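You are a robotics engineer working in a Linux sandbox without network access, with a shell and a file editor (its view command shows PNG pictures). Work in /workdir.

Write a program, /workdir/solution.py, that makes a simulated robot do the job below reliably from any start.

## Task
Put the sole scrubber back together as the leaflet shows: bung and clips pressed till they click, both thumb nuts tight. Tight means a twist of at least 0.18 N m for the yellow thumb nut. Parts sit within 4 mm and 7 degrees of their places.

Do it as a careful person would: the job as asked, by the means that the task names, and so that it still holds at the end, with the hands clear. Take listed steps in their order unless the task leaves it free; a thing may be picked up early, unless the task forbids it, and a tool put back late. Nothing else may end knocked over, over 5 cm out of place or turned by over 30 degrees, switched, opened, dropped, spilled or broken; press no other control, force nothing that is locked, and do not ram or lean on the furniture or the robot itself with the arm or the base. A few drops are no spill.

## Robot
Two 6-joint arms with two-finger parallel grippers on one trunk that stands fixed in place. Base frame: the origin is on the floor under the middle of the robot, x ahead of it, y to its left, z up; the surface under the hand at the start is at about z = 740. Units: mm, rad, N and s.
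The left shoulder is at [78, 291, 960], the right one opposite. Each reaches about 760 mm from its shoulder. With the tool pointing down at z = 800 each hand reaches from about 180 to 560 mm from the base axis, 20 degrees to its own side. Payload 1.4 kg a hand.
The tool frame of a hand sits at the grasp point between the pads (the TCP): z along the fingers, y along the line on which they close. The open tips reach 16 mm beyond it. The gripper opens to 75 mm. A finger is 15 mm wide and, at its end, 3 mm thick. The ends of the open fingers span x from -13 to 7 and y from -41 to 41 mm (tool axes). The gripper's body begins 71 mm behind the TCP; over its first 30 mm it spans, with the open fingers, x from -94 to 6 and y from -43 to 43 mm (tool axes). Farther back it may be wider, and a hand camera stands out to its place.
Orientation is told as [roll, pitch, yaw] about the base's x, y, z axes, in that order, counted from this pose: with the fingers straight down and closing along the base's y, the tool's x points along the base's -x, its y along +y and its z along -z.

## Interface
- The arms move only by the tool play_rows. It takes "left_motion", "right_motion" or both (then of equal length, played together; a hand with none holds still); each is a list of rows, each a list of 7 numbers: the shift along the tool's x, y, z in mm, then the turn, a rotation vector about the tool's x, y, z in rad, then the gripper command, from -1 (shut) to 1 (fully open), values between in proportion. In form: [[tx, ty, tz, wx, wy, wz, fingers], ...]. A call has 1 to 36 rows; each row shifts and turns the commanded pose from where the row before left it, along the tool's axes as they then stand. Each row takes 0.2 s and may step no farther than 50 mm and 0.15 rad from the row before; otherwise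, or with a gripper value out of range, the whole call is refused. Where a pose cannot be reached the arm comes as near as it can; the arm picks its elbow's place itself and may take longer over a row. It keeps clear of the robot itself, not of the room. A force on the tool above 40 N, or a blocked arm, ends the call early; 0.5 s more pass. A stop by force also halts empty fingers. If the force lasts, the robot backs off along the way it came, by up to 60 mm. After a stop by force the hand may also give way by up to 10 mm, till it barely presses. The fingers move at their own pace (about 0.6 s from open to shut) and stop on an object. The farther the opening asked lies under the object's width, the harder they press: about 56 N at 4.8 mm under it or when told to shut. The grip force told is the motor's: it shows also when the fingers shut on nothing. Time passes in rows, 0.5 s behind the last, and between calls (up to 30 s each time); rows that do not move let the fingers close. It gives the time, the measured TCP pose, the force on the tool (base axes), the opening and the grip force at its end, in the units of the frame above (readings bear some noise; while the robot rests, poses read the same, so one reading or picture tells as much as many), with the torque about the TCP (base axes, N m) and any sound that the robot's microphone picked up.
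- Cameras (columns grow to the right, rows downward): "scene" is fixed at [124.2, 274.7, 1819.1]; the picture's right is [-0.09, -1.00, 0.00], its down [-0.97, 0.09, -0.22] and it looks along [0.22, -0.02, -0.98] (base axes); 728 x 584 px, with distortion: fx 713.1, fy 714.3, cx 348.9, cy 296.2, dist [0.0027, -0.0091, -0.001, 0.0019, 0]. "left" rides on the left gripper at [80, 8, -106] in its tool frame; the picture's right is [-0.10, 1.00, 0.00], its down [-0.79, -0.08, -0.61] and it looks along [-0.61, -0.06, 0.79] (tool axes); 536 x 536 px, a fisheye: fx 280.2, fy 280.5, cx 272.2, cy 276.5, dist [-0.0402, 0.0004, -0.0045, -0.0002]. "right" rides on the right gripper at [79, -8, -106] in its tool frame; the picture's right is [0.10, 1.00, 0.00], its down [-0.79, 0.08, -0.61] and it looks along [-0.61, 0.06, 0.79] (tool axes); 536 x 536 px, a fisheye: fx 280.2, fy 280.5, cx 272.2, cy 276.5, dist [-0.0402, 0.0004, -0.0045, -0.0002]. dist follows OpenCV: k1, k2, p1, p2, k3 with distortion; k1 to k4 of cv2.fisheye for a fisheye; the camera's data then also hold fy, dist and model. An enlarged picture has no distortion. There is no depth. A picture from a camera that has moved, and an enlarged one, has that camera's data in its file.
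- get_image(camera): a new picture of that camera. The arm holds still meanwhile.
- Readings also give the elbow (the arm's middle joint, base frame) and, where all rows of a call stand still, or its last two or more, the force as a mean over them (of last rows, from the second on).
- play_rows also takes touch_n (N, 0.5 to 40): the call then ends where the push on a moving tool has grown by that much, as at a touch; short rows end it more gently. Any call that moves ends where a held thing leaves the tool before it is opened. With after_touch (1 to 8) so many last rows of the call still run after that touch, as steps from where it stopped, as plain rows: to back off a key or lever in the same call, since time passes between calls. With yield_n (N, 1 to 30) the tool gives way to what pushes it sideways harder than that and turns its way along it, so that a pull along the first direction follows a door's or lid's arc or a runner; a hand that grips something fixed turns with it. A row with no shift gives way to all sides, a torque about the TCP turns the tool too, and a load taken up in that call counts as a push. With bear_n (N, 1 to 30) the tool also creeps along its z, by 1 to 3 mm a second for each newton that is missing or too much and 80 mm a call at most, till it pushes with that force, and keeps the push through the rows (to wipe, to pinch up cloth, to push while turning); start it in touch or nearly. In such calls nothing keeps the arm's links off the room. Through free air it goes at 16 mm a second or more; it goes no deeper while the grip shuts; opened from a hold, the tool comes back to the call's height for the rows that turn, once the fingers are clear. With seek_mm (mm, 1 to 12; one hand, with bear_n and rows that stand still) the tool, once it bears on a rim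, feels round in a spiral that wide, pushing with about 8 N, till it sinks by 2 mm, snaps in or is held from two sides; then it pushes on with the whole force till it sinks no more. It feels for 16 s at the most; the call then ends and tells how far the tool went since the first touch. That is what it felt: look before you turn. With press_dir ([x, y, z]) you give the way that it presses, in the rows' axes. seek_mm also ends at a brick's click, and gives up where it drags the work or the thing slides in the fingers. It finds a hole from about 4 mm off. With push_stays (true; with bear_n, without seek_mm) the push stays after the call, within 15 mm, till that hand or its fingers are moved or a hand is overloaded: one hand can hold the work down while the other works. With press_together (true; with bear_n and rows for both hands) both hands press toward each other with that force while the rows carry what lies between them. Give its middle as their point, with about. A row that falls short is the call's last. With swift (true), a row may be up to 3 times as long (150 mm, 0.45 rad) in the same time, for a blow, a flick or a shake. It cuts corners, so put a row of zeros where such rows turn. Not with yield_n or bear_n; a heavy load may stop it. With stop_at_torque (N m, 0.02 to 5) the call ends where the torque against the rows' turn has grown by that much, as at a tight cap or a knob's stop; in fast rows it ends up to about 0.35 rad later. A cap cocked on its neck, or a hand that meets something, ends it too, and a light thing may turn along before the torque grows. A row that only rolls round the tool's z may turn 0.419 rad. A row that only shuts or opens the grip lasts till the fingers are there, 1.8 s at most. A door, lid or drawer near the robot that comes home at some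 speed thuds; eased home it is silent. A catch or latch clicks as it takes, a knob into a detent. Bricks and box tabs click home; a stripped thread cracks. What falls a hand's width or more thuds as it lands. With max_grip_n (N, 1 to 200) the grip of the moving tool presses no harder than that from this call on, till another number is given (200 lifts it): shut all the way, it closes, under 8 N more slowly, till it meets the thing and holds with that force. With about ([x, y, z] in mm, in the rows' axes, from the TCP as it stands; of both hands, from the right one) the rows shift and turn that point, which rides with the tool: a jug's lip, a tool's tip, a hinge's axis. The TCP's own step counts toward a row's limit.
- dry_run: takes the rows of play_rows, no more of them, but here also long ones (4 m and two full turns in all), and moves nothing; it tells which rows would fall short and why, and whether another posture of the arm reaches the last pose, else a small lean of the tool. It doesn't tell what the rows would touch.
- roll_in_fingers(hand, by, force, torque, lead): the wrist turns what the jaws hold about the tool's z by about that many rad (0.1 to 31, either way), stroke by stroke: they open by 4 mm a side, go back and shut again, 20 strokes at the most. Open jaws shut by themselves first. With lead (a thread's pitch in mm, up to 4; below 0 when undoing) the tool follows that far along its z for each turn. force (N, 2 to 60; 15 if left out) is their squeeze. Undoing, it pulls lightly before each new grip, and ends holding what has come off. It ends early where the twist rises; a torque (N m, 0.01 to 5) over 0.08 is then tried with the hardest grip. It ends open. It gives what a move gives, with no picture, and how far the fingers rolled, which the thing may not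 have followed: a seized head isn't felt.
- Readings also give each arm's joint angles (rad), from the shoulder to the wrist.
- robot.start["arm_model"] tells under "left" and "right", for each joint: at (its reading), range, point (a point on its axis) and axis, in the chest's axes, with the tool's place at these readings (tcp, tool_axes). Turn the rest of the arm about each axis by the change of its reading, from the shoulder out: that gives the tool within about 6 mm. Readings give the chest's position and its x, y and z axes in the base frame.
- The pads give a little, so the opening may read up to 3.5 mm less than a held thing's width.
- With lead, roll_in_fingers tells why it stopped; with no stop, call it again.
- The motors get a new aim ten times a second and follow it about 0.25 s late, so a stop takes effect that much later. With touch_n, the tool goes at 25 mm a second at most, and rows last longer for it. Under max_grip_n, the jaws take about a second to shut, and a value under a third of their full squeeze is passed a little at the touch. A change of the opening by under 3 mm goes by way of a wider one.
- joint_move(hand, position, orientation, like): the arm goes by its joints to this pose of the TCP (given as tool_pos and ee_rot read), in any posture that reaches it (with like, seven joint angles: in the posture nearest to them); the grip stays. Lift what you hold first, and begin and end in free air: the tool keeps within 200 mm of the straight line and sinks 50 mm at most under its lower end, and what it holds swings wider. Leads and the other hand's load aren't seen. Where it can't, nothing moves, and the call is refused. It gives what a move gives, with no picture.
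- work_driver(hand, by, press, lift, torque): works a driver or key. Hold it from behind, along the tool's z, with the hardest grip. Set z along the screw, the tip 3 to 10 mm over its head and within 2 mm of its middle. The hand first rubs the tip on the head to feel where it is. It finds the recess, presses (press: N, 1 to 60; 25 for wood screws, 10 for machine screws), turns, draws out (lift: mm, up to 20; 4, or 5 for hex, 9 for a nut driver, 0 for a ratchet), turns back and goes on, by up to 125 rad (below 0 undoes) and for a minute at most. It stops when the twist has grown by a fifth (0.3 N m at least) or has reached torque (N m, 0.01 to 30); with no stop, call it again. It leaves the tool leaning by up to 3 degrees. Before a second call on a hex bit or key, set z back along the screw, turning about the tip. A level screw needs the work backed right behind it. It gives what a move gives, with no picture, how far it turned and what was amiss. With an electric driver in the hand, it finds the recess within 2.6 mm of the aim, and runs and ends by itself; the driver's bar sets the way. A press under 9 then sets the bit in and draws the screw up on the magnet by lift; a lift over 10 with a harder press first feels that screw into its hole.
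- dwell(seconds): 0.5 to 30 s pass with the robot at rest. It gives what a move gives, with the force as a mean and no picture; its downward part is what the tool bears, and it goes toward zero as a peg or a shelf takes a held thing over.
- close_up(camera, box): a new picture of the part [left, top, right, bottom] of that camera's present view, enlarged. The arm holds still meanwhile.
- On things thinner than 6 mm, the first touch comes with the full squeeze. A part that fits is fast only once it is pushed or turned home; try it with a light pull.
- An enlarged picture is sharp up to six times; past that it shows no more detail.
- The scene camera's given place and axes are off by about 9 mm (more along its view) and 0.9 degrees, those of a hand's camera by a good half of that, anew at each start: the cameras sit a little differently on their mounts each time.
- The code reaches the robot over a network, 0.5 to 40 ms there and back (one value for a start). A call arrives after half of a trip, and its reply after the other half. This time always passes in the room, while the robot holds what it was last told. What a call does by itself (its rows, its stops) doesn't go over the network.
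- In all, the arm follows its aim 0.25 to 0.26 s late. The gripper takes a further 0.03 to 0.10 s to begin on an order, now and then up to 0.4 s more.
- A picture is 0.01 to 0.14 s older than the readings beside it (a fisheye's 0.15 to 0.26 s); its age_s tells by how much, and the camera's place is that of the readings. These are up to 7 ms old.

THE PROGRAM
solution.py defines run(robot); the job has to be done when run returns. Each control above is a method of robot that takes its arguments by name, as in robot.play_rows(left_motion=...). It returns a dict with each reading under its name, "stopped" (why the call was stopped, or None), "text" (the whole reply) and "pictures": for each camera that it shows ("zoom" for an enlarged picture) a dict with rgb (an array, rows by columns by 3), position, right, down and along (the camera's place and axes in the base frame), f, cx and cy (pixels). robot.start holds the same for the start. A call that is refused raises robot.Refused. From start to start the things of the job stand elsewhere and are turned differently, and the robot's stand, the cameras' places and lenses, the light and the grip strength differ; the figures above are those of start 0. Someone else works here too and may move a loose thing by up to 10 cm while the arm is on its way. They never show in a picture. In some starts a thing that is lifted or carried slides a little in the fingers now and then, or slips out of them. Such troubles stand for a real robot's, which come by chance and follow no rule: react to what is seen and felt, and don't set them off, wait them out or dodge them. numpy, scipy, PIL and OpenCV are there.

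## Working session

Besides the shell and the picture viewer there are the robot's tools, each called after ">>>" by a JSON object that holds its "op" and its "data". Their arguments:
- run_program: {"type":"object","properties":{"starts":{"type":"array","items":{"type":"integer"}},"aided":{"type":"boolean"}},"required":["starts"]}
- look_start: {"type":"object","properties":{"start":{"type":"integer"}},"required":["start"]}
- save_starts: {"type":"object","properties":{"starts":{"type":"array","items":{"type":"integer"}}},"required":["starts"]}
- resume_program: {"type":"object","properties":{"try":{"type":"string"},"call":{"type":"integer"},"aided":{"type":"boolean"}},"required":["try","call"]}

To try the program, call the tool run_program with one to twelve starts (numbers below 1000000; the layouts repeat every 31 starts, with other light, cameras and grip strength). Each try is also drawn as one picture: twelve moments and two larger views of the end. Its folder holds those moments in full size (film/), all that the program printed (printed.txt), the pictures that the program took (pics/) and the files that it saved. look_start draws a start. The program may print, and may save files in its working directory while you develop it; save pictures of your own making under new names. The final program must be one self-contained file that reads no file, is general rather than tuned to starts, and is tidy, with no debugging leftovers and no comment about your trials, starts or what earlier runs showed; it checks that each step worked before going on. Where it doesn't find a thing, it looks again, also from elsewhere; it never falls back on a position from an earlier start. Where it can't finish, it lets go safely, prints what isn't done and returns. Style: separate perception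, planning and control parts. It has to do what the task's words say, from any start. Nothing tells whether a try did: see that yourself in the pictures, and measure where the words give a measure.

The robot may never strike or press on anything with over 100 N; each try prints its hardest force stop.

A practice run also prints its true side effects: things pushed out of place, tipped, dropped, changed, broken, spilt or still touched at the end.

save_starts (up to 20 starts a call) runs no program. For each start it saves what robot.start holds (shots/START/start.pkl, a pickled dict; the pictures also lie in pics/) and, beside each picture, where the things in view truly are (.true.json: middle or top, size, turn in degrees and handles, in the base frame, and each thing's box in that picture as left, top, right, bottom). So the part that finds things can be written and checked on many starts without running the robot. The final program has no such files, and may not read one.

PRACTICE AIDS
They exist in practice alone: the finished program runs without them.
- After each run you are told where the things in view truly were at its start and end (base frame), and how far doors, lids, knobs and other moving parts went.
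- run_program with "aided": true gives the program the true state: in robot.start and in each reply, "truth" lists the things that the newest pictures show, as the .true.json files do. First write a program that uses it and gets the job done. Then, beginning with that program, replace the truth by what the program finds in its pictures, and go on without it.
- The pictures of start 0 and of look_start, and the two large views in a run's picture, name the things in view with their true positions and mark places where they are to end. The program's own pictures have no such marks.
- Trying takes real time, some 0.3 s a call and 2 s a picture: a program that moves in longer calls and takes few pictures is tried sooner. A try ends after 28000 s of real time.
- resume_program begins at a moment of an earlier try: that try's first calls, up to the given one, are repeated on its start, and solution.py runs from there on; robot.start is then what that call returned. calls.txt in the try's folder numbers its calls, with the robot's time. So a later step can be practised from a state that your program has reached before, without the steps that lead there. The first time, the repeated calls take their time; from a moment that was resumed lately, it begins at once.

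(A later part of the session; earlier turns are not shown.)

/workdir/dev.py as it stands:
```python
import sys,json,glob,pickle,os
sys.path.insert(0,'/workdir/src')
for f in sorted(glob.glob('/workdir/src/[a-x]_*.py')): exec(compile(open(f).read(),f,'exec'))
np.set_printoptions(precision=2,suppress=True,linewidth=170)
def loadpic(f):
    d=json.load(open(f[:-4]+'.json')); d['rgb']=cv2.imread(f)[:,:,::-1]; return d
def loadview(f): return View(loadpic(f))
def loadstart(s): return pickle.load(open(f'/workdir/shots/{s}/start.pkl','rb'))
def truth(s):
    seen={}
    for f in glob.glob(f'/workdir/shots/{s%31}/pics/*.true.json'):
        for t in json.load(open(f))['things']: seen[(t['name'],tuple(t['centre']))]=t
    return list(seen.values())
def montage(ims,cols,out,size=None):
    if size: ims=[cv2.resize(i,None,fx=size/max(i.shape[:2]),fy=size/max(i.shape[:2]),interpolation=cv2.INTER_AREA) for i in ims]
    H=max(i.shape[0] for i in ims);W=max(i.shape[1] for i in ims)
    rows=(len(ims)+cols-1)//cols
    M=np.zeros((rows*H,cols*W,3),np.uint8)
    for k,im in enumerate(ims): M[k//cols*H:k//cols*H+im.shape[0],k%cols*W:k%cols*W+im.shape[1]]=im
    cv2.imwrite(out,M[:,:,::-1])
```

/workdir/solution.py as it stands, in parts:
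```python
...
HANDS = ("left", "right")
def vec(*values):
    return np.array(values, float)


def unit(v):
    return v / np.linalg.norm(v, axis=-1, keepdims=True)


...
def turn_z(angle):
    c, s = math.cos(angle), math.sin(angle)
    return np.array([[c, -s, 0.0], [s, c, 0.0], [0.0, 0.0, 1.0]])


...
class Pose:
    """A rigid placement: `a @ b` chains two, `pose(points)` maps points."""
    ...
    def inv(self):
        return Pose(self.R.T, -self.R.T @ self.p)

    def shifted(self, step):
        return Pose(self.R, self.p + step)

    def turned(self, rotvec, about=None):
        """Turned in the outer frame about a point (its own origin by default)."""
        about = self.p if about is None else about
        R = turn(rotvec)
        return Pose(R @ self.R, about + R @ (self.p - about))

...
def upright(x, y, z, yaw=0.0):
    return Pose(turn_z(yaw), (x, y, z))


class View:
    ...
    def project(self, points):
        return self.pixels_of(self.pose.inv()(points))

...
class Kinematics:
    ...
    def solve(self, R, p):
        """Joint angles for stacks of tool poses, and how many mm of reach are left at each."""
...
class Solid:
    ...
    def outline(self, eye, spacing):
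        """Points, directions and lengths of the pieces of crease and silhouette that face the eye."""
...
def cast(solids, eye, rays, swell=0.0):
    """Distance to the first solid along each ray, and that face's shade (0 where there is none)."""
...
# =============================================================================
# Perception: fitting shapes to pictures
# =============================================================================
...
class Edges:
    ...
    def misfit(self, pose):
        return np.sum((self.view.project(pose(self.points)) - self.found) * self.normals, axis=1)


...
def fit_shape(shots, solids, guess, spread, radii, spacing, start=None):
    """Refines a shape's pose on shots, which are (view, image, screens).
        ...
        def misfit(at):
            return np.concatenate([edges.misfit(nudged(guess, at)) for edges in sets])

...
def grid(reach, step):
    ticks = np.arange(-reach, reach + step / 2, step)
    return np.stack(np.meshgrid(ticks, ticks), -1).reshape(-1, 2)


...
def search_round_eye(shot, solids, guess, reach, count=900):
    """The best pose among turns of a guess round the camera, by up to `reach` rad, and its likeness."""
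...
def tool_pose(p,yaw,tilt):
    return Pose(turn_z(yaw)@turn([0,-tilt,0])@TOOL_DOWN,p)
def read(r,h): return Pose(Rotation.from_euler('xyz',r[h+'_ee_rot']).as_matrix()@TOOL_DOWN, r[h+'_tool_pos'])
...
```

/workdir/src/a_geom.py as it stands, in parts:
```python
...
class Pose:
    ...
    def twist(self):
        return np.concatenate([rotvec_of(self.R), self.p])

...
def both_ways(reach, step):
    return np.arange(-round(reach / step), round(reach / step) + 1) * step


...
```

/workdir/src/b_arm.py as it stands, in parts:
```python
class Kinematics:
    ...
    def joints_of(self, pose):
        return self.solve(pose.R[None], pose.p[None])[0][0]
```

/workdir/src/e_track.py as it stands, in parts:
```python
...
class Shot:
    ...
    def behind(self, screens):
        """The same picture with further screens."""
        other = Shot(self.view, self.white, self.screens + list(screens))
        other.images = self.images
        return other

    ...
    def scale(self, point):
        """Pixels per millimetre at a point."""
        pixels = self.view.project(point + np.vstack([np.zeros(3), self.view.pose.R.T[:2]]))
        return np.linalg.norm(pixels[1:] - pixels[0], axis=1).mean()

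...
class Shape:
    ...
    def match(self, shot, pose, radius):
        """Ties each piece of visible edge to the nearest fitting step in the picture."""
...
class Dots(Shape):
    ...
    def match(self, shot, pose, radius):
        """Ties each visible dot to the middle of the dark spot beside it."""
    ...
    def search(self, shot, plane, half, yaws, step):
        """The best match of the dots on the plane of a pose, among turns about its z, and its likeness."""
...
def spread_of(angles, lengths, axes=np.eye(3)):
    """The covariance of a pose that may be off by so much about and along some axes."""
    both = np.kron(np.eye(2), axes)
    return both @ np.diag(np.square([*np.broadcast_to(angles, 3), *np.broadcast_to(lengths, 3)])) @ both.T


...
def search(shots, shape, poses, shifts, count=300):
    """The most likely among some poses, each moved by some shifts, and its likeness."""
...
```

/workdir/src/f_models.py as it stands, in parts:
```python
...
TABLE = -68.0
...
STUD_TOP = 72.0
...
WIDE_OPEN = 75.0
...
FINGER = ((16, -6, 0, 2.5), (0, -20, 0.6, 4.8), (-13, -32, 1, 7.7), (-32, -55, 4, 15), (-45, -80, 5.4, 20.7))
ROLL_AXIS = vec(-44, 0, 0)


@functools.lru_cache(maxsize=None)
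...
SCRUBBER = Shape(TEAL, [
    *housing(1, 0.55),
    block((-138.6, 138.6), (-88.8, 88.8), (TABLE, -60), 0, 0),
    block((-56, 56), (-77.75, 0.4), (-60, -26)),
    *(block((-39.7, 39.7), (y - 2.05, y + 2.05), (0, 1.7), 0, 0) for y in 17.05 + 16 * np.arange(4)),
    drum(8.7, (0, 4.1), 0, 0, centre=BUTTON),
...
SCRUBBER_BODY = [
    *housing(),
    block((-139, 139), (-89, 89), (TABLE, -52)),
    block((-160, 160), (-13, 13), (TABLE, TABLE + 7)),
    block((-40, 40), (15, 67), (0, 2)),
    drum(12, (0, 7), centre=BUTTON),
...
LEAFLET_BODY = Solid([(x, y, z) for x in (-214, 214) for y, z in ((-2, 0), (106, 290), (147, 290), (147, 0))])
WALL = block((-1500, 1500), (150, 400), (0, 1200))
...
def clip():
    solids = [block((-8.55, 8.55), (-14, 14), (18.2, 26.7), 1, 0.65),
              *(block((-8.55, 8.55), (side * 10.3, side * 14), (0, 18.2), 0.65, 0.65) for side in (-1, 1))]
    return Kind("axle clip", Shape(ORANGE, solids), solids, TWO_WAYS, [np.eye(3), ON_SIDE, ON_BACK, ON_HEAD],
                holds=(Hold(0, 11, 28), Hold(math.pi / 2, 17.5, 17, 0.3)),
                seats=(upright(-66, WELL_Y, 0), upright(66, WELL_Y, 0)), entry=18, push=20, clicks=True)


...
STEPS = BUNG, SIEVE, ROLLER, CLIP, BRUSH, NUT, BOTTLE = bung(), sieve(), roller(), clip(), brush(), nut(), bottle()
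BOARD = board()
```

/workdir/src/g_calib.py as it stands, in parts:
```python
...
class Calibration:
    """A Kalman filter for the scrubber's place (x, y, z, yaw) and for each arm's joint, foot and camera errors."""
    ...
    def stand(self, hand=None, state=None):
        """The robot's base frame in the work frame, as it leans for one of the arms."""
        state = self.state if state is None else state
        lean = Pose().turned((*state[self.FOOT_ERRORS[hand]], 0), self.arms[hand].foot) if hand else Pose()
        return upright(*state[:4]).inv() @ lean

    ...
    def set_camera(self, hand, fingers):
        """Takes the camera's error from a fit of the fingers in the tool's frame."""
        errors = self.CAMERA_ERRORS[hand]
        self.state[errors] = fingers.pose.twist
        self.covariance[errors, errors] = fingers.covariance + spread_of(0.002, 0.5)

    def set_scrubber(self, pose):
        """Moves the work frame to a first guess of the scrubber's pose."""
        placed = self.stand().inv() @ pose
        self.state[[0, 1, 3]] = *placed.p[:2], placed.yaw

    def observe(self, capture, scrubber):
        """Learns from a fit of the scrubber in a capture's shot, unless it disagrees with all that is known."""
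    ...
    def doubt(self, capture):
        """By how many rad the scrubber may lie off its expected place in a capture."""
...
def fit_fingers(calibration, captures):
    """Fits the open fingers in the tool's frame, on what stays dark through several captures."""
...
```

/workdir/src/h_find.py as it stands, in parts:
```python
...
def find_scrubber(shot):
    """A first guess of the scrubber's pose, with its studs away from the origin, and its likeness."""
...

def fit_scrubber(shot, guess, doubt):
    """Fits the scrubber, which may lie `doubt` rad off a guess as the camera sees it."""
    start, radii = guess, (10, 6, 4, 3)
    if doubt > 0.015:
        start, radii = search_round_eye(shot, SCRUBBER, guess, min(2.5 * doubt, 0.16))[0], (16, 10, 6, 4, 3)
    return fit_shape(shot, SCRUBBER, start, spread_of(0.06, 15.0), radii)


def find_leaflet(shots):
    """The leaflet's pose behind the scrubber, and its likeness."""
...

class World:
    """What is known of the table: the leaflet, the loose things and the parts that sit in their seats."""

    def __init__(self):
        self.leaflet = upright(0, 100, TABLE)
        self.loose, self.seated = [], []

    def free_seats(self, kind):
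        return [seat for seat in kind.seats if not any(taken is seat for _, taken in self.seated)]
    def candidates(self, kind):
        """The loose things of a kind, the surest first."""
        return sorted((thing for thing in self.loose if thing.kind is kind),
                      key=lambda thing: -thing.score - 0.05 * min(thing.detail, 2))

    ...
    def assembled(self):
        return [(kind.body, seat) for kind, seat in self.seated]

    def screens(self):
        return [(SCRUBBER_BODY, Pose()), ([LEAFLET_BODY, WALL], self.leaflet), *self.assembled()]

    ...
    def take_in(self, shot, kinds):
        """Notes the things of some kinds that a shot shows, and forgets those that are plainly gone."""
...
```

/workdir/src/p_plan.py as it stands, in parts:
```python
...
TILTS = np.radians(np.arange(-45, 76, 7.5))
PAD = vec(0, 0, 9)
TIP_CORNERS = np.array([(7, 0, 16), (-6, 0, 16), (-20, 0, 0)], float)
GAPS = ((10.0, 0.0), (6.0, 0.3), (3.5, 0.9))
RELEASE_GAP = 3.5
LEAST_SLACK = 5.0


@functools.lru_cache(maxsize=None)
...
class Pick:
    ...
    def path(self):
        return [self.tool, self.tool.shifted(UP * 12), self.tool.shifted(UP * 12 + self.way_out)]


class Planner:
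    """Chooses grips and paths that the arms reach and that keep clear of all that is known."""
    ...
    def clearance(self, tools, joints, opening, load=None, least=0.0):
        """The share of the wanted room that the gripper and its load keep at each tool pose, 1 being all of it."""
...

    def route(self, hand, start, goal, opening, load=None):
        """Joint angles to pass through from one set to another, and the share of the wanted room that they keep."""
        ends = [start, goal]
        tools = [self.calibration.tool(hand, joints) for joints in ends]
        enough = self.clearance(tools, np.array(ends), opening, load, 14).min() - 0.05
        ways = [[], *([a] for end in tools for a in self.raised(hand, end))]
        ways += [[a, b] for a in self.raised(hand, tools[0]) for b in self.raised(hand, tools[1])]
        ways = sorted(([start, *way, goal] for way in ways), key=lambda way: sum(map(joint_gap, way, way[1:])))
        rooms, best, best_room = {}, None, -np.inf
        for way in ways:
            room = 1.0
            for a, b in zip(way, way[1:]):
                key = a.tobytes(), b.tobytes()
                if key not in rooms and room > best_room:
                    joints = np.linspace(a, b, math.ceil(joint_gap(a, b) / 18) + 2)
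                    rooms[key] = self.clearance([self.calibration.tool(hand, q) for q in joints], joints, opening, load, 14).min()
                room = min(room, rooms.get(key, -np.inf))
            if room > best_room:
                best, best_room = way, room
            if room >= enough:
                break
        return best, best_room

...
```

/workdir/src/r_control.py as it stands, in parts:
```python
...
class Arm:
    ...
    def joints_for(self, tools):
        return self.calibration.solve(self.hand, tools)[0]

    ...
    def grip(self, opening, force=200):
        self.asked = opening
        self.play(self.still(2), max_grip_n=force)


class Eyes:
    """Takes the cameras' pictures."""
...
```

```bash
cd /workdir; python3 - <<'E'
import re
p='src/p_plan.py'; s=open(p).read()
s=s.replace('''    def route(self, hand, start, goal, opening, load=None):''','''    def first_free(self, hand, tools, room):
        """The first of some tool poses that the arm reaches and that keeps so much room, or None."""
        joints, slack = self.calibration.solve(hand, tools)
        for tool, angles in itertools.compress(zip(tools, joints), slack > 2 * LEAST_SLACK):
            if self.clearance([tool], angles[None], WIDE_OPEN, least=room)[0] >= 1:
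                return tool
        return None

    def lookout(self, hand, target, earlier=()):
        """A tool pose whose camera looks down on a target, unlike some earlier ones, or None."""
        toward = target - self.calibration.stand()(self.calibration.arms[hand].foot)
        bearing, options = math.atan2(toward[1], toward[0]), []
        for swing, tilt, distance in grid(both_ways(1.2, 0.4), np.arange(-0.45, 0.7, 0.18), range(290, 520, 45)):
            tool = tool_pose(np.zeros(3), bearing + swing, tilt)
            tool = tool.shifted(target - tool(self.calibration.mounts[hand].p + distance * CLEAR_SIGHT))
            cost = distance / 250 + abs(tilt + 0.1) + 0.2 * abs(swing)
            cost += sum(max(1.5 - np.linalg.norm(other.p - tool.p) / 100, 0) for other in earlier)
            if tool.p[2] > STUD_TOP + 45:
                options.append((cost, tool))
        return self.first_free(hand, [tool for _, tool in sorted(options, key=lambda option: option[0])], 45)

    def parking(self, hand):
        """A tool pose that leaves the table to the other arm."""
        foot = self.calibration.arms[hand].foot
        bearings = np.sign(foot[1]) * vec(1.1, 0.9, 1.3, 1.5, 0.7, 1.7, 0.5)
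        tools = [self.calibration.stand() @ tool_pose((*(foot + turn_z(bearing)[:, 0] * 235)[:2], 1015), bearing)
                 for bearing in bearings]
        return self.first_free(hand, tools, 70) or self.first_free(hand, tools, 35) or tools[0]

    def route(self, hand, start, goal, opening, load=None):''')
s=s.replace('''LEAST_SLACK = 5.0
''','''LEAST_SLACK = 5.0
CLEAR_SIGHT = unit(vec(-0.3, 0, 1))
''')
open(p,'w').write(s)
p='src/h_find.py'; s=open(p).read()
s=s.replace('''def fit_scrubber(shot, guess, doubt):
    """Fits the scrubber, which may lie `doubt` rad off a guess as the camera sees it."""
    start, radii = guess, (10, 6, 4, 3)
    if doubt > 0.015:
        start, radii = search_round_eye(shot, SCRUBBER, guess, min(2.5 * doubt, 0.16))[0], (16, 10, 6, 4, 3)
    return fit_shape(shot, SCRUBBER, start, spread_of(0.06, 15.0), radii)
''','''def fit_scrubber(shot, doubt, lean=0.06):
    """Fits the scrubber, which may lie `doubt` rad off its place as the camera sees it."""
    start, radii = Pose(), (10, 6, 4, 3)
    if doubt > 0.015:
        start, radii = search_round_eye(shot, SCRUBBER, start, min(2.5 * doubt, 0.16))[0], (16, 10, 6, 4, 3)
    return fit_shape(shot, SCRUBBER, start, spread_of((lean, lean, 0.06), 15.0), radii)
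''')
s=s.replace('''class World:''','''def fit_part(shot, kind, guess, tight, loose):
    """Fits a part near a guess, with the looser of two spreads only where that plainly does better."""
    reach = np.clip(3 * shot.scale(guess.p), 5, 26)
    radii = np.geomspace(reach, 3.5, 5)
    near = fit_shape(shot, kind.shape, guess, tight, radii)
    far = fit_shape(shot, kind.shape, guess, loose, radii, near.pose)
    return far if far.share > near.share + 0.1 else near


def fit_resting(shot, thing):
    """Fits a thing that rests on its level, or leans a little."""
    axes = thing.pose.R.T
    return fit_part(shot, thing.kind, thing.pose, spread_of((0.004, 0.004, 0.15), (5, 5, 0.8), axes),
                    spread_of(0.15, (5, 5, 3), axes))


def fit_held(shot, kind, tool, grip):
    """Fits a part between the fingers, where it may have slid; `grip` is its pose in the tool's frame."""
    guess, axes = tool @ grip, grip.R.T
    tight, loose = spread_of(0.005, (1.5, 1, 1.5), axes), spread_of((0.04, 0.15, 0.04), (4, 1, 4), axes)
    fit = fit_part(shot, kind, guess, tight, loose)
    if fit.share < 0.6:
        swung = [guess.turned(tool.R[:, 1] * angle, tool(PAD)) for angle in both_ways(0.6, 0.1)]
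        slid = search([shot], kind.shape, swung, grid(both_ways(12, 1.5), [0], both_ways(16, 2)) @ tool.R.T)[0]
        fit = max(fit, fit_part(shot, kind, slid, loose, loose), key=lambda fit: fit.share)
    return fit


class World:''')
open(p,'w').write(s)
p='src/p_plan.py'; s=open(p).read()
s=s.replace("PAD = vec(0, 0, 9)\n","")
open(p,'w').write(s)
p='src/f_models.py'; s=open(p).read()
s=s.replace("ROLL_AXIS = vec(-44, 0, 0)\n","ROLL_AXIS = vec(-44, 0, 0)\nPAD = vec(0, 0, 9)\n")
open(p,'w').write(s)
E
cat > src/s_survey.py <<'E'


# =============================================================================
# Control: moving about and looking round
# =============================================================================

SIGHTS = ((0, 0, -20), (-270, -40, TABLE), (270, -30, TABLE), (110, 150, TABLE), (0, -160, TABLE))


class Unfinished(Exception):
    """The job can't be carried on."""


class Station:
    """The robot at its table: its arms and eyes, and what it has learnt through them."""

    def __init__(self, robot):
        self.robot = robot
        self.calibration = Calibration(robot.start)
        self.world = World()
        self.eyes = Eyes(robot, self.calibration)
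        self.arms = {hand: Arm(robot, hand, self.calibration) for hand in HANDS}
        self.parked = set()

    def planner(self, without=None):
        return Planner(self.calibration, self.world, without)

    def travel(self, arm, tool, load=None):
        """Takes a hand to a pose by a clear way, once the other one is out of it."""
        for other in self.arms.values():
            if other is not arm:
                self.park(other)
        self.parked.discard(arm.hand)
        self.swing_to(arm, tool, load)

    def swing_to(self, arm, tool, load=None):
        way, room = self.planner().route(arm.hand, arm.aim, arm.joints_for([tool])[0], arm.asked, load)
        note("route", arm.hand, len(way), round(room, 2))  #DEV
        arm.swing(way[1:])

    def park(self, arm):
        if arm.hand not in self.parked:
            self.swing_to(arm, self.planner().parking(arm.hand))
            self.parked.add(arm.hand)

    def look(self, arm, screens=()):
        """A new capture, after the calibration has learnt from it."""
        capture = self.eyes.capture(arm)
        self.sight_scrubber(capture, screens)
        return capture

    def sight_scrubber(self, capture, screens=()):
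        shot = self.calibration.shot(capture).behind([*self.world.assembled(), *screens])
        fit = fit_scrubber(shot, self.calibration.doubt(capture))
        used = fit.share > 0.6 and fit.amount > 40 and self.calibration.observe(capture, fit)
        show_scrubber(self, capture, shot, fit, used)  #DEV
        return used

    def overview(self):
        """The scene camera's shot, set right by the scrubber where it shows that."""
        shot = self.eyes.overview()
        fit = fit_scrubber(shot.behind(self.world.assembled()), 0.025, 0.01)
        note("overview", round(fit.share, 2), round(fit.amount), fit.pose.twist)  #DEV
        if fit.share > 0.5:
            shot.view.pose = fit.pose.inv() @ shot.view.pose
        return shot

    def locate_scrubber(self):
        """Finds the scrubber roughly, turning the arms aside for another look if need be. Gives the hands' captures."""
        captures = [self.eyes.capture(arm, self.robot.start["pictures"][hand]) for hand, arm in self.arms.items()]
        shots = [self.eyes.overview(self.robot.start["pictures"]["scene"]), *map(self.calibration.shot, captures)]
        for bearing in (0.3, -0.3, 0.8, None):
            pose, score = max(map(find_scrubber, shots), key=lambda found: found[1])
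            note("scrubber", pose.p, round(math.degrees(pose.yaw)), round(score, 2))  #DEV
            if score > 0.68:
                self.calibration.set_scrubber(pose)
                return captures
            if bearing is None:
                raise Unfinished("the scrubber was not found")
            for arm in self.arms.values():
                foot, yaw = arm.kinematics.foot, bearing * np.sign(arm.kinematics.foot[1])
                tool = tool_pose((*(foot + turn_z(yaw)[:, 0] * 290)[:2], 1050), yaw, 0.3)
                arm.swing([arm.kinematics.joints_of(tool)])
                captures.append(self.eyes.capture(arm))
            shots = [self.eyes.overview(), *map(self.calibration.shot, captures[-2:])]

    def survey(self):
        """Looks over the table with both hands, sets the calibration right and notes all things."""
        captures = self.locate_scrubber()
        planner = self.planner()
        for hand, arm in self.arms.items():
            for tool in filter(None, (planner.lookout(hand, vec(*sight)) for sight in SIGHTS)):
                self.travel(arm, tool)
                captures.append(self.eyes.capture(arm))
            self.park(arm)
            captures.append(self.eyes.capture(arm))
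            fingers = fit_fingers(self.calibration, [capture for capture in captures if capture.hand == hand])
            note("fingers", hand, round(fingers.share, 2), fingers.pose.twist)  #DEV
            if fingers.share > 0.6:
                self.calibration.set_camera(hand, fingers)
        unused = [capture for capture in sorted(captures, key=self.off_centre) if not self.sight_scrubber(capture)]
        if len(unused) == len(captures):
            raise Unfinished("the scrubber was not seen clearly")
        shots = [self.overview(), *map(self.calibration.shot, captures)]
        leaflet, score = find_leaflet([shot.behind([(SCRUBBER_BODY, Pose())]) for shot in shots])
        note("leaflet", leaflet.p, round(math.degrees(leaflet.yaw)), round(score, 2))  #DEV
        if score > 0.45:
            self.world.set_leaflet(leaflet)
        for kinds in ([BOARD], STEPS):
            for shot in shots:
                self.world.take_in(shot, kinds)

    def off_centre(self, capture):
        """The angle between the scrubber and the clearest part of a capture's view."""
        camera, tool = (get(capture.hand, capture.joints) for get in (self.calibration.camera, self.calibration.tool))
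        return math.acos(-unit(camera.p) @ tool.R @ CLEAR_SIGHT)
E
python3 - <<'E'
p='/workdir/src/h_find.py'; s=open(p).read()
s=s.replace('''        self.leaflet = upright(0, 100, TABLE)
        self.loose, self.seated = [], []
''','''        self.backdrop = [([LEAFLET_BODY, WALL], upright(-150, 100, TABLE)), ([LEAFLET_BODY], upright(-350, 100, TABLE))]
        self.loose, self.seated = [], []

    def set_leaflet(self, pose):
        """Until it is found, the leaflet is taken to be wherever it might stand."""
        self.backdrop = [([LEAFLET_BODY], pose), ([WALL], upright(0, pose.p[1], TABLE))]
''')
s=s.replace("return [(SCRUBBER_BODY, Pose()), ([LEAFLET_BODY, WALL], self.leaflet), *self.assembled()]","return [(SCRUBBER_BODY, Pose()), *self.backdrop, *self.assembled()]")
open(p,'w').write(s)
E
cat > exp/harness.py <<'E'


# ---- development harness ----
import pickle, time, traceback, os, copy
np.set_printoptions(precision=2, suppress=True, linewidth=200)
T0 = time.time()
DEV = dict(robot=None, n=0, images=True)


def note(*a):
    r = DEV["robot"]
    print(f"[{r.calls if r else 0:3d} {time.time() - T0:4.0f}s]", *a, flush=True)


def _dot(im, p, col, r=14):
    if np.abs(p).max() < 5000:
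        cv2.circle(im, tuple(map(int, np.round(p * 16))), r, col, -1, cv2.LINE_AA, 4)


def save_overlay(name, shot, edges=(), wires=()):
    if not DEV["images"]:
        return
    im = shot.view.rgb.copy()
    for solids, pose in wires:
        eye = pose.inv()(shot.eye)
        P = np.vstack([s.outline(eye, 3 / shot.scale(pose(solids[0].middle)))[0] for s in solids])
        ok = cast(solids, eye, unit(P - eye))[0] > np.linalg.norm(P - eye, axis=1) - 1.0
        for p in shot.view.project(pose(P[ok])):
            _dot(im, p, (255, 0, 255), 8)
    for shape, pose in edges:
        e = shape.match(shot, pose, 3.5)
        for p, w, x, rr in zip(shot.view.project(pose(e.points)), e.weights, e.expected, e.misfit(pose)):
            _dot(im, p, (0, 255, 0) if w > .3 * x and abs(rr) < 1.4 else (255, 0, 0))
    os.makedirs("dbg", exist_ok=True)
    DEV["n"] += 1
    cv2.imwrite(f"dbg/{DEV['robot'].calls:03d}_{DEV['n']:03d}_{name}.jpg", im[:, :, ::-1])


def show_scrubber(station, capture, shot, fit, used):
    note("  base", capture.hand, "share %.2f amount %d" % (fit.share, fit.amount), used, np.degrees(fit.pose.twist[:3]), fit.pose.p,
         "chi %.1f" % station.calibration.last[1] if used else "")
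    save_overlay("base", shot, [(SCRUBBER, fit.pose)])


def show_part(name, shot, kind, fit, guess, wires=()):
    d = (guess.inv() @ fit.pose).twist
    note("  " + name, kind.name, "share %.2f amount %d" % (fit.share, fit.amount), np.degrees(guess.R @ d[:3]), guess.R @ d[3:])
    save_overlay(name, shot, [(kind.shape, fit.pose)], wires)


class Recorder:
    """Counts calls and keeps the replies without their pixels."""

    def __init__(self, robot, calls=0):
        self.robot, self.calls, self.log = robot, calls, []
        self.start, self.Refused = robot.start, robot.Refused

    def __getattr__(self, name):
        def call(**kw):
            self.calls += 1
            try:
                reply = getattr(self.robot, name)(**kw)
            except self.Refused as e:
                note("REFUSED", name, e)
                raise
            light = {k: v for k, v in reply.items() if k != "pictures"}
            light["pictures"] = {c: {**p, "rgb": cv2.imencode(".png", p["rgb"], [cv2.IMWRITE_PNG_COMPRESSION, 1])[1]} for c, p in reply.get("pictures", {}).items()}
            self.log.append((self.calls, name, kw, light))
            if reply.get("stopped"):
                note("STOPPED", reply["stopped"])
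            extra = [l for l in reply["text"].split("\n") if not l.startswith(("left", "right", "time_s", "chest", "stops so"))]
            if extra and name not in ("get_image", "close_up"):
                note("TEXT", extra, {k: v for k, v in reply.items() if not k.startswith(("left", "right", "time_s", "chest", "text", "pictures", "stopped"))})
            return reply
        return call

    def save(self):
        pickle.dump(dict(start=self.start, log=self.log), open("log.pkl", "wb"))


def _shared():
    names = {"robot": DEV["robot"]}
    for i, k in enumerate((*STEPS, BOARD)):
        names[f"kind{i}"] = k
        names.update({f"seat{i}_{j}": s for j, s in enumerate(k.seats)})
        names.update({f"hold{i}_{j}": s for j, s in enumerate(k.holds)})
    names.update({n: v for n, v in globals().items() if isinstance(v, (type, Solid))})
    return names


def checkpoint(name, *state):
    ids = {id(v): n for n, v in _shared().items()}

    class P(pickle.Pickler):
        def persistent_id(self, obj):
            return ids.get(id(obj))

        def reducer_override(self, obj):
            if id(type(obj)) in ids and not isinstance(obj, type) and type(obj).__module__ == Pose.__module__:
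                return object.__new__, (type(obj),), obj.__dict__
            return NotImplemented
    os.makedirs("ck", exist_ok=True)
    P(open(f"ck/{DEV['robot'].calls:03d}_{name}.pkl", "wb")).dump(state)
    note("CHECKPOINT", name)


def restore(path):
    names = _shared()

    class U(pickle.Unpickler):
        def persistent_load(self, n):
            return names[n]
    return U(open(path, "rb")).load()


def harnessed(body, calls=0):
    def run(robot):
        DEV["robot"] = robot = Recorder(robot, calls)
        try:
            body(robot)
        except Exception:
            print(traceback.format_exc())
        finally:
            robot.save()
            note("end")
    return run
E
cat > exp/m1.py <<'E'


def body(robot):
    st = Station(robot)
    st.survey()
    S = st.calibration.stand().inv()
    note("base", st.calibration.state[:4], np.degrees(st.calibration.state[4:12]), np.degrees(st.calibration.state[18:26]))
    for k in (*STEPS, BOARD):
        note(k.name, [(S(t.middle).round().tolist(), round(math.degrees((S @ t.pose).yaw)), round(math.degrees(t.pose.lean)), round(float(t.score), 2), round(float(t.detail), 1)) for t in st.world.candidates(k)])
    checkpoint("survey", st)


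run = harnessed(body)
E
cat > build.py <<'E'
"""build.py [exp/main.py]: development build with harness;  build.py final: the plain program."""
import sys,glob,os,re
head=open('/workdir/src/0_head.py').read() if os.path.exists('/workdir/src/0_head.py') else ''
text=head+''.join(open(f).read() for f in sorted(glob.glob('/workdir/src/[a-x]_*.py')))
if sys.argv[1:]==['final']:
    text=''.join(l for l in (text+open('/workdir/src/z_main.py').read()).splitlines(True) if not l.rstrip().endswith('#DEV'))
else:
    if os.path.exists('/workdir/src/z_main.py'): text+=open('/workdir/src/z_main.py').read()
    text+=open('/workdir/exp/harness.py').read()
    text+=open(sys.argv[1]).read() if len(sys.argv)>1 else '\n\nrun = harnessed(run)\n'
open('/workdir/solution.py','w').write(text)
E
cat >> dev.py <<'E'
exec(compile(open('/workdir/exp/harness.py').read(),'/workdir/exp/harness.py','exec'))
class Replay:
    """Serves a try's recorded replies in order."""
    class Refused(Exception): pass
    def __init__(s,run,calls=0):
        D=pickle.load(open(f'/workdir/runs/{run}/log.pkl','rb')); s.start=D['start']; s.log={c:(n,kw,r) for c,n,kw,r in D['log']}; s.calls=calls; DEV['robot']=s
    def reply(s,c):
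        r=s.log[c][2]; return {**r,'pictures':{k:{**p,'rgb':cv2.imdecode(p['rgb'],1)} for k,p in r['pictures'].items()}}
    def __getattr__(s,name):
        def call(**kw):
            s.calls+=1; assert s.log[s.calls][0]==name,(s.calls,name,s.log[s.calls][0]); return s.reply(s.calls)
        return call
E
cat > t21.py <<'E'
from dev import *
class Fake:
    def __init__(s,n): s.start=loadstart(n)
B=pickle.load(open('tmp/bases.pkl','rb'))
for n in map(int,sys.argv[1:]) if len(sys.argv)>1 else range(31):
    st=Station(Fake(n)); t=time.time(); P=st.robot.start['pictures']
    caps=[st.eyes.capture(a,P[h]) for h,a in st.arms.items()]
    F=[find_scrubber(s) for s in [st.eyes.overview(P['scene']),*map(st.calibration.shot,caps)]]
    pose,sc=max(F,key=lambda f:f[1]); st.calibration.set_scrubber(pose); t1=time.time()-t
    pl=st.planner(); line=''
    for h,a in st.arms.items():
        q=a.aim; line+=' '+h[0]+':'
        for T in [pl.parking(h)]+[pl.lookout(h,vec(*s)) for s in SIGHTS]+[pl.parking(h)]:
            if T is None: line+=' -'; continue
            g=a.joints_for([T])[0]; way,room=pl.route(h,q,g,75); q=g; line+=f' {len(way)}/{room:.1f}'
    print(n,[round(float(f[1]),2) for f in F],(pose.p[:2]-B[n][:2]).round(),round(math.degrees(pose.yaw-B[n][2])),line,round(t1,1),round(time.time()-t,1),flush=True)
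E
python3 t21.py
```

```text
0 [0.49, 0.75, 0.67] [ 16. -16.] 2  l: 2/1.0 2/1.0 2/1.0 2/1.0 2/1.0 2/1.0 2/1.0 r: 2/1.0 2/1.0 2/1.0 2/1.0 2/1.0 2/1.0 2/1.0 1.1 1.5
1 [0.65, 0.87, 0.85] [-0.  0.] 0  l: 2/1.0 2/1.0 2/1.0 2/1.0 2/1.0 2/1.0 2/1.0 r: 2/1.0 2/1.0 2/1.0 2/1.0 2/1.0 2/1.0 2/1.0 1.5 1.9
2 [0.44, 0.91, -1.0] [-0. -0.] 0  l: 2/1.0 2/1.0 2/1.0 2/1.0 2/1.0 2/1.0 2/1.0 r: 2/1.0 - - 2/1.0 - 2/1.0 2/1.0 0.7 1.1
3 [0.61, 0.79, 0.78] [-8.  1.] 3  l: 2/1.0 2/1.0 2/1.0 2/1.0 2/1.0 2/1.0 2/1.0 r: 2/1.0 2/1.0 2/1.0 2/1.0 2/1.0 2/1.0 2/1.0 1.4 1.7
4 [-1.0, 0.86, 0.87] [ 11. -26.] 2  l: 2/1.0 2/1.0 2/1.0 2/1.0 2/1.0 2/1.0 2/1.0 r: 2/1.0 2/1.0 2/1.0 2/1.0 2/1.0 2/1.0 2/1.0 1.3 1.6
5 [0.46, 0.87, 0.85] [-5.  5.] -4  l: 2/1.0 2/1.0 2/1.0 2/1.0 2/1.0 2/1.0 2/1.0 r: 2/1.0 2/1.0 - 2/1.0 2/1.0 2/1.0 2/1.0 1.0 1.3
6 [0.89, 0.83, 0.48] [ 1. -2.] -1  l: 2/1.0 2/1.0 2/1.0 2/1.0 2/1.0 2/1.0 2/1.0 r: 2/1.0 2/1.0 - 2/1.0 2/1.0 2/1.0 2/1.0 0.9 1.2
7 [0.38, 0.83, 0.67] [-0.  0.] 0  l: 2/1.0 2/1.0 2/1.0 2/1.0 2/1.0 2/1.0 2/1.0 r: 2/1.0 2/1.0 - 2/1.0 2/1.0 2/1.0 2/1.0 1.1 1.4
8 [0.69, 0.86, 0.84] [-12.  -1.] -1  l: 2/1.0 2/1.0 2/1.0 2/1.0 2/1.0 2/1.0 2/1.0 r: 2/1.0 2/1.0 2/1.0 2/1.0 2/1.0 2/1.0 2/1.0 0.8 1.1
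9 [0.42, 0.9, 0.89] [  8. -29.] -4  l: 2/1.0 2/1.0 2/1.0 2/1.0 2/1.0 2/1.0 2/1.0 r: 2/1.0 2/1.0 2/1.0 2/1.0 2/1.0 2/1.0 2/1.0 0.9 1.1
10 [0.88, 0.82, 0.84] [4. 3.] 3  l: 2/1.0 2/1.0 2/1.0 2/1.0 2/1.0 2/1.0 2/1.0 r: 2/1.0 2/1.0 2/1.0 2/1.0 2/1.0 2/1.0 2/1.0 0.9 1.1
11 [0.6, 0.76, 0.78] [-42.   9.] 2  l: 2/1.0 2/1.0 2/1.0 2/1.0 2/1.0 2/1.0 2/1.0 r: 2/1.0 2/1.0 2/1.0 2/1.0 2/1.0 2/1.0 2/1.0 0.8 1.1
12 [0.89, 0.83, 0.52] [-4.  5.] 0  l: 2/1.0 2/1.0 2/1.0 2/1.0 2/1.0 2/1.0 2/1.0 r: 2/1.0 2/1.0 2/1.0 2/1.0 2/1.0 2/1.0 2/1.0 1.1 1.4
13 [0.41, 0.85, -1.0] [-38.  23.] 0  l: 2/1.0 2/1.0 2/1.0 2/1.0 2/1.0 2/1.0 2/1.0 r: 2/1.0 2/1.0 - 2/1.0 2/1.0 2/1.0 2/1.0 0.6 0.8
14 [0.72, 0.79, 0.8] [-30. -43.] 1  l: 2/1.0 2/1.0 2/1.0 2/1.0 2/1.0 2/1.0 2/1.0 r: 2/1.0 2/1.0 2/1.0 2/1.0 2/1.0 2/1.0 2/1.0 0.8 1.1
15 [0.69, 0.81, 0.85] [-9. 15.] 0  l: 2/1.0 2/1.0 2/1.0 2/1.0 - 2/1.0 2/1.0 r: 2/1.0 2/1.0 2/1.0 2/1.0 2/1.0 2/1.0 2/1.0 0.8 1.1
16 [0.38, 0.84, -1.0] [-0. -0.] 0  l: 2/1.0 2/1.0 2/1.0 2/1.0 2/1.0 2/1.0 2/1.0 r: 2/1.0 2/1.0 - 2/1.0 2/1.0 2/1.0 2/1.0 1.0 1.3
17 [0.88, 0.82, 0.59] [0. 0.] -1  l: 2/1.0 2/1.0 2/1.0 2/1.0 2/1.0 2/1.0 2/1.0 r: 2/1.0 4/1.0 2/1.0 2/1.0 2/1.0 2/1.0 3/1.0 1.0 1.7
18 [0.88, 0.77, 0.61] [-3.  1.] 1  l: 2/1.0 2/1.0 2/1.0 2/1.0 2/1.0 2/1.0 2/1.0 r: 2/1.0 2/1.0 2/1.0 2/1.0 2/1.0 2/1.0 2/1.0 1.3 1.6
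19 [0.72, 0.86, 0.9] [-26.   4.] 5  l: 2/1.0 2/1.0 2/1.0 2/1.0 2/1.0 2/1.0 2/1.0 r: 2/1.0 2/1.0 2/1.0 2/1.0 2/1.0 2/1.0 2/1.0 1.1 1.4
20 [0.86, 0.9, 0.47] [-4. -6.] -1  l: 2/1.0 2/1.0 2/1.0 2/1.0 2/1.0 2/1.0 2/1.0 r: 2/1.0 2/1.0 2/1.0 2/1.0 2/1.0 2/1.0 2/1.0 1.1 1.3
21 [0.53, 0.88, 0.62] [ 15. -16.] 2  l: 2/1.0 2/1.0 2/1.0 2/1.0 2/1.0 2/1.0 2/1.0 r: 2/1.0 2/1.0 2/1.0 2/1.0 2/1.0 2/1.0 2/1.0 1.2 1.4
22 [0.88, 0.85, 0.86] [-3.  0.] -2  l: 2/1.0 2/1.0 2/1.0 2/1.0 2/1.0 2/1.0 2/1.0 r: 3/1.0 3/1.0 2/1.0 2/1.0 2/1.0 2/1.0 4/1.0 0.9 1.5
23 [-1.0, 0.85, 0.81] [-0.  0.] 0  l: 2/1.0 2/1.0 2/1.0 2/1.0 2/1.0 2/1.0 2/1.0 r: 2/1.0 2/1.0 2/1.0 2/1.0 2/1.0 2/1.0 2/1.0 0.6 1.0
24 [0.65, 0.84, 0.83] [13. -9.] -2  l: 2/1.0 2/1.0 2/1.0 2/1.0 2/1.0 2/1.0 2/1.0 r: 2/1.0 2/1.0 2/1.0 2/1.0 2/1.0 2/1.0 2/1.0 0.9 1.2
25 [0.73, 0.89, 0.72] [ 12. -34.] 0  l: 2/1.0 2/1.0 2/1.0 2/1.0 2/1.0 2/1.0 2/1.0 r: 2/1.0 2/1.0 2/1.0 2/1.0 2/1.0 2/1.0 2/1.0 1.2 1.5
26 [0.46, 0.84, 0.85] [-4. -2.] -2  l: 2/1.0 2/1.0 2/1.0 - - 2/1.0 2/1.0 r: 2/1.0 2/1.0 2/1.0 2/1.0 2/1.0 2/1.0 2/1.0 0.8 1.0
27 [0.44, 0.85, 0.61] [ 22. -16.] 7  l: 2/1.0 2/1.0 2/1.0 2/1.0 2/1.0 2/1.0 2/1.0 r: 2/1.0 2/1.0 - 2/1.0 2/1.0 2/1.0 2/1.0 1.3 1.6
28 [0.54, 0.83, 0.82] [-11. -23.] 2  l: 2/1.0 2/1.0 2/1.0 2/1.0 2/1.0 2/1.0 2/1.0 r: 2/1.0 2/1.0 2/1.0 2/1.0 2/1.0 2/1.0 2/1.0 0.9 1.1
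29 [0.89, 0.88, 0.85] [0. 4.] -1  l: 2/1.0 2/1.0 2/1.0 2/1.0 2/1.0 2/1.0 2/1.0 r: 2/1.0 2/1.0 2/1.0 2/1.0 2/1.0 2/1.0 2/1.0 1.0 1.3
30 [-1.0, 0.87, 0.89] [ 10. -17.] -9  l: 2/1.0 2/1.0 2/1.0 2/1.0 2/1.0 2/1.0 2/1.0 r: 2/1.0 2/1.0 2/1.0 2/1.0 2/1.0 2/1.0 2/1.0 1.0 1.4
```

```bash
cd /workdir; python3 build.py exp/m1.py; python3 -c "import ast;ast.parse(open('solution.py').read())"
```

```text
(no output)
```

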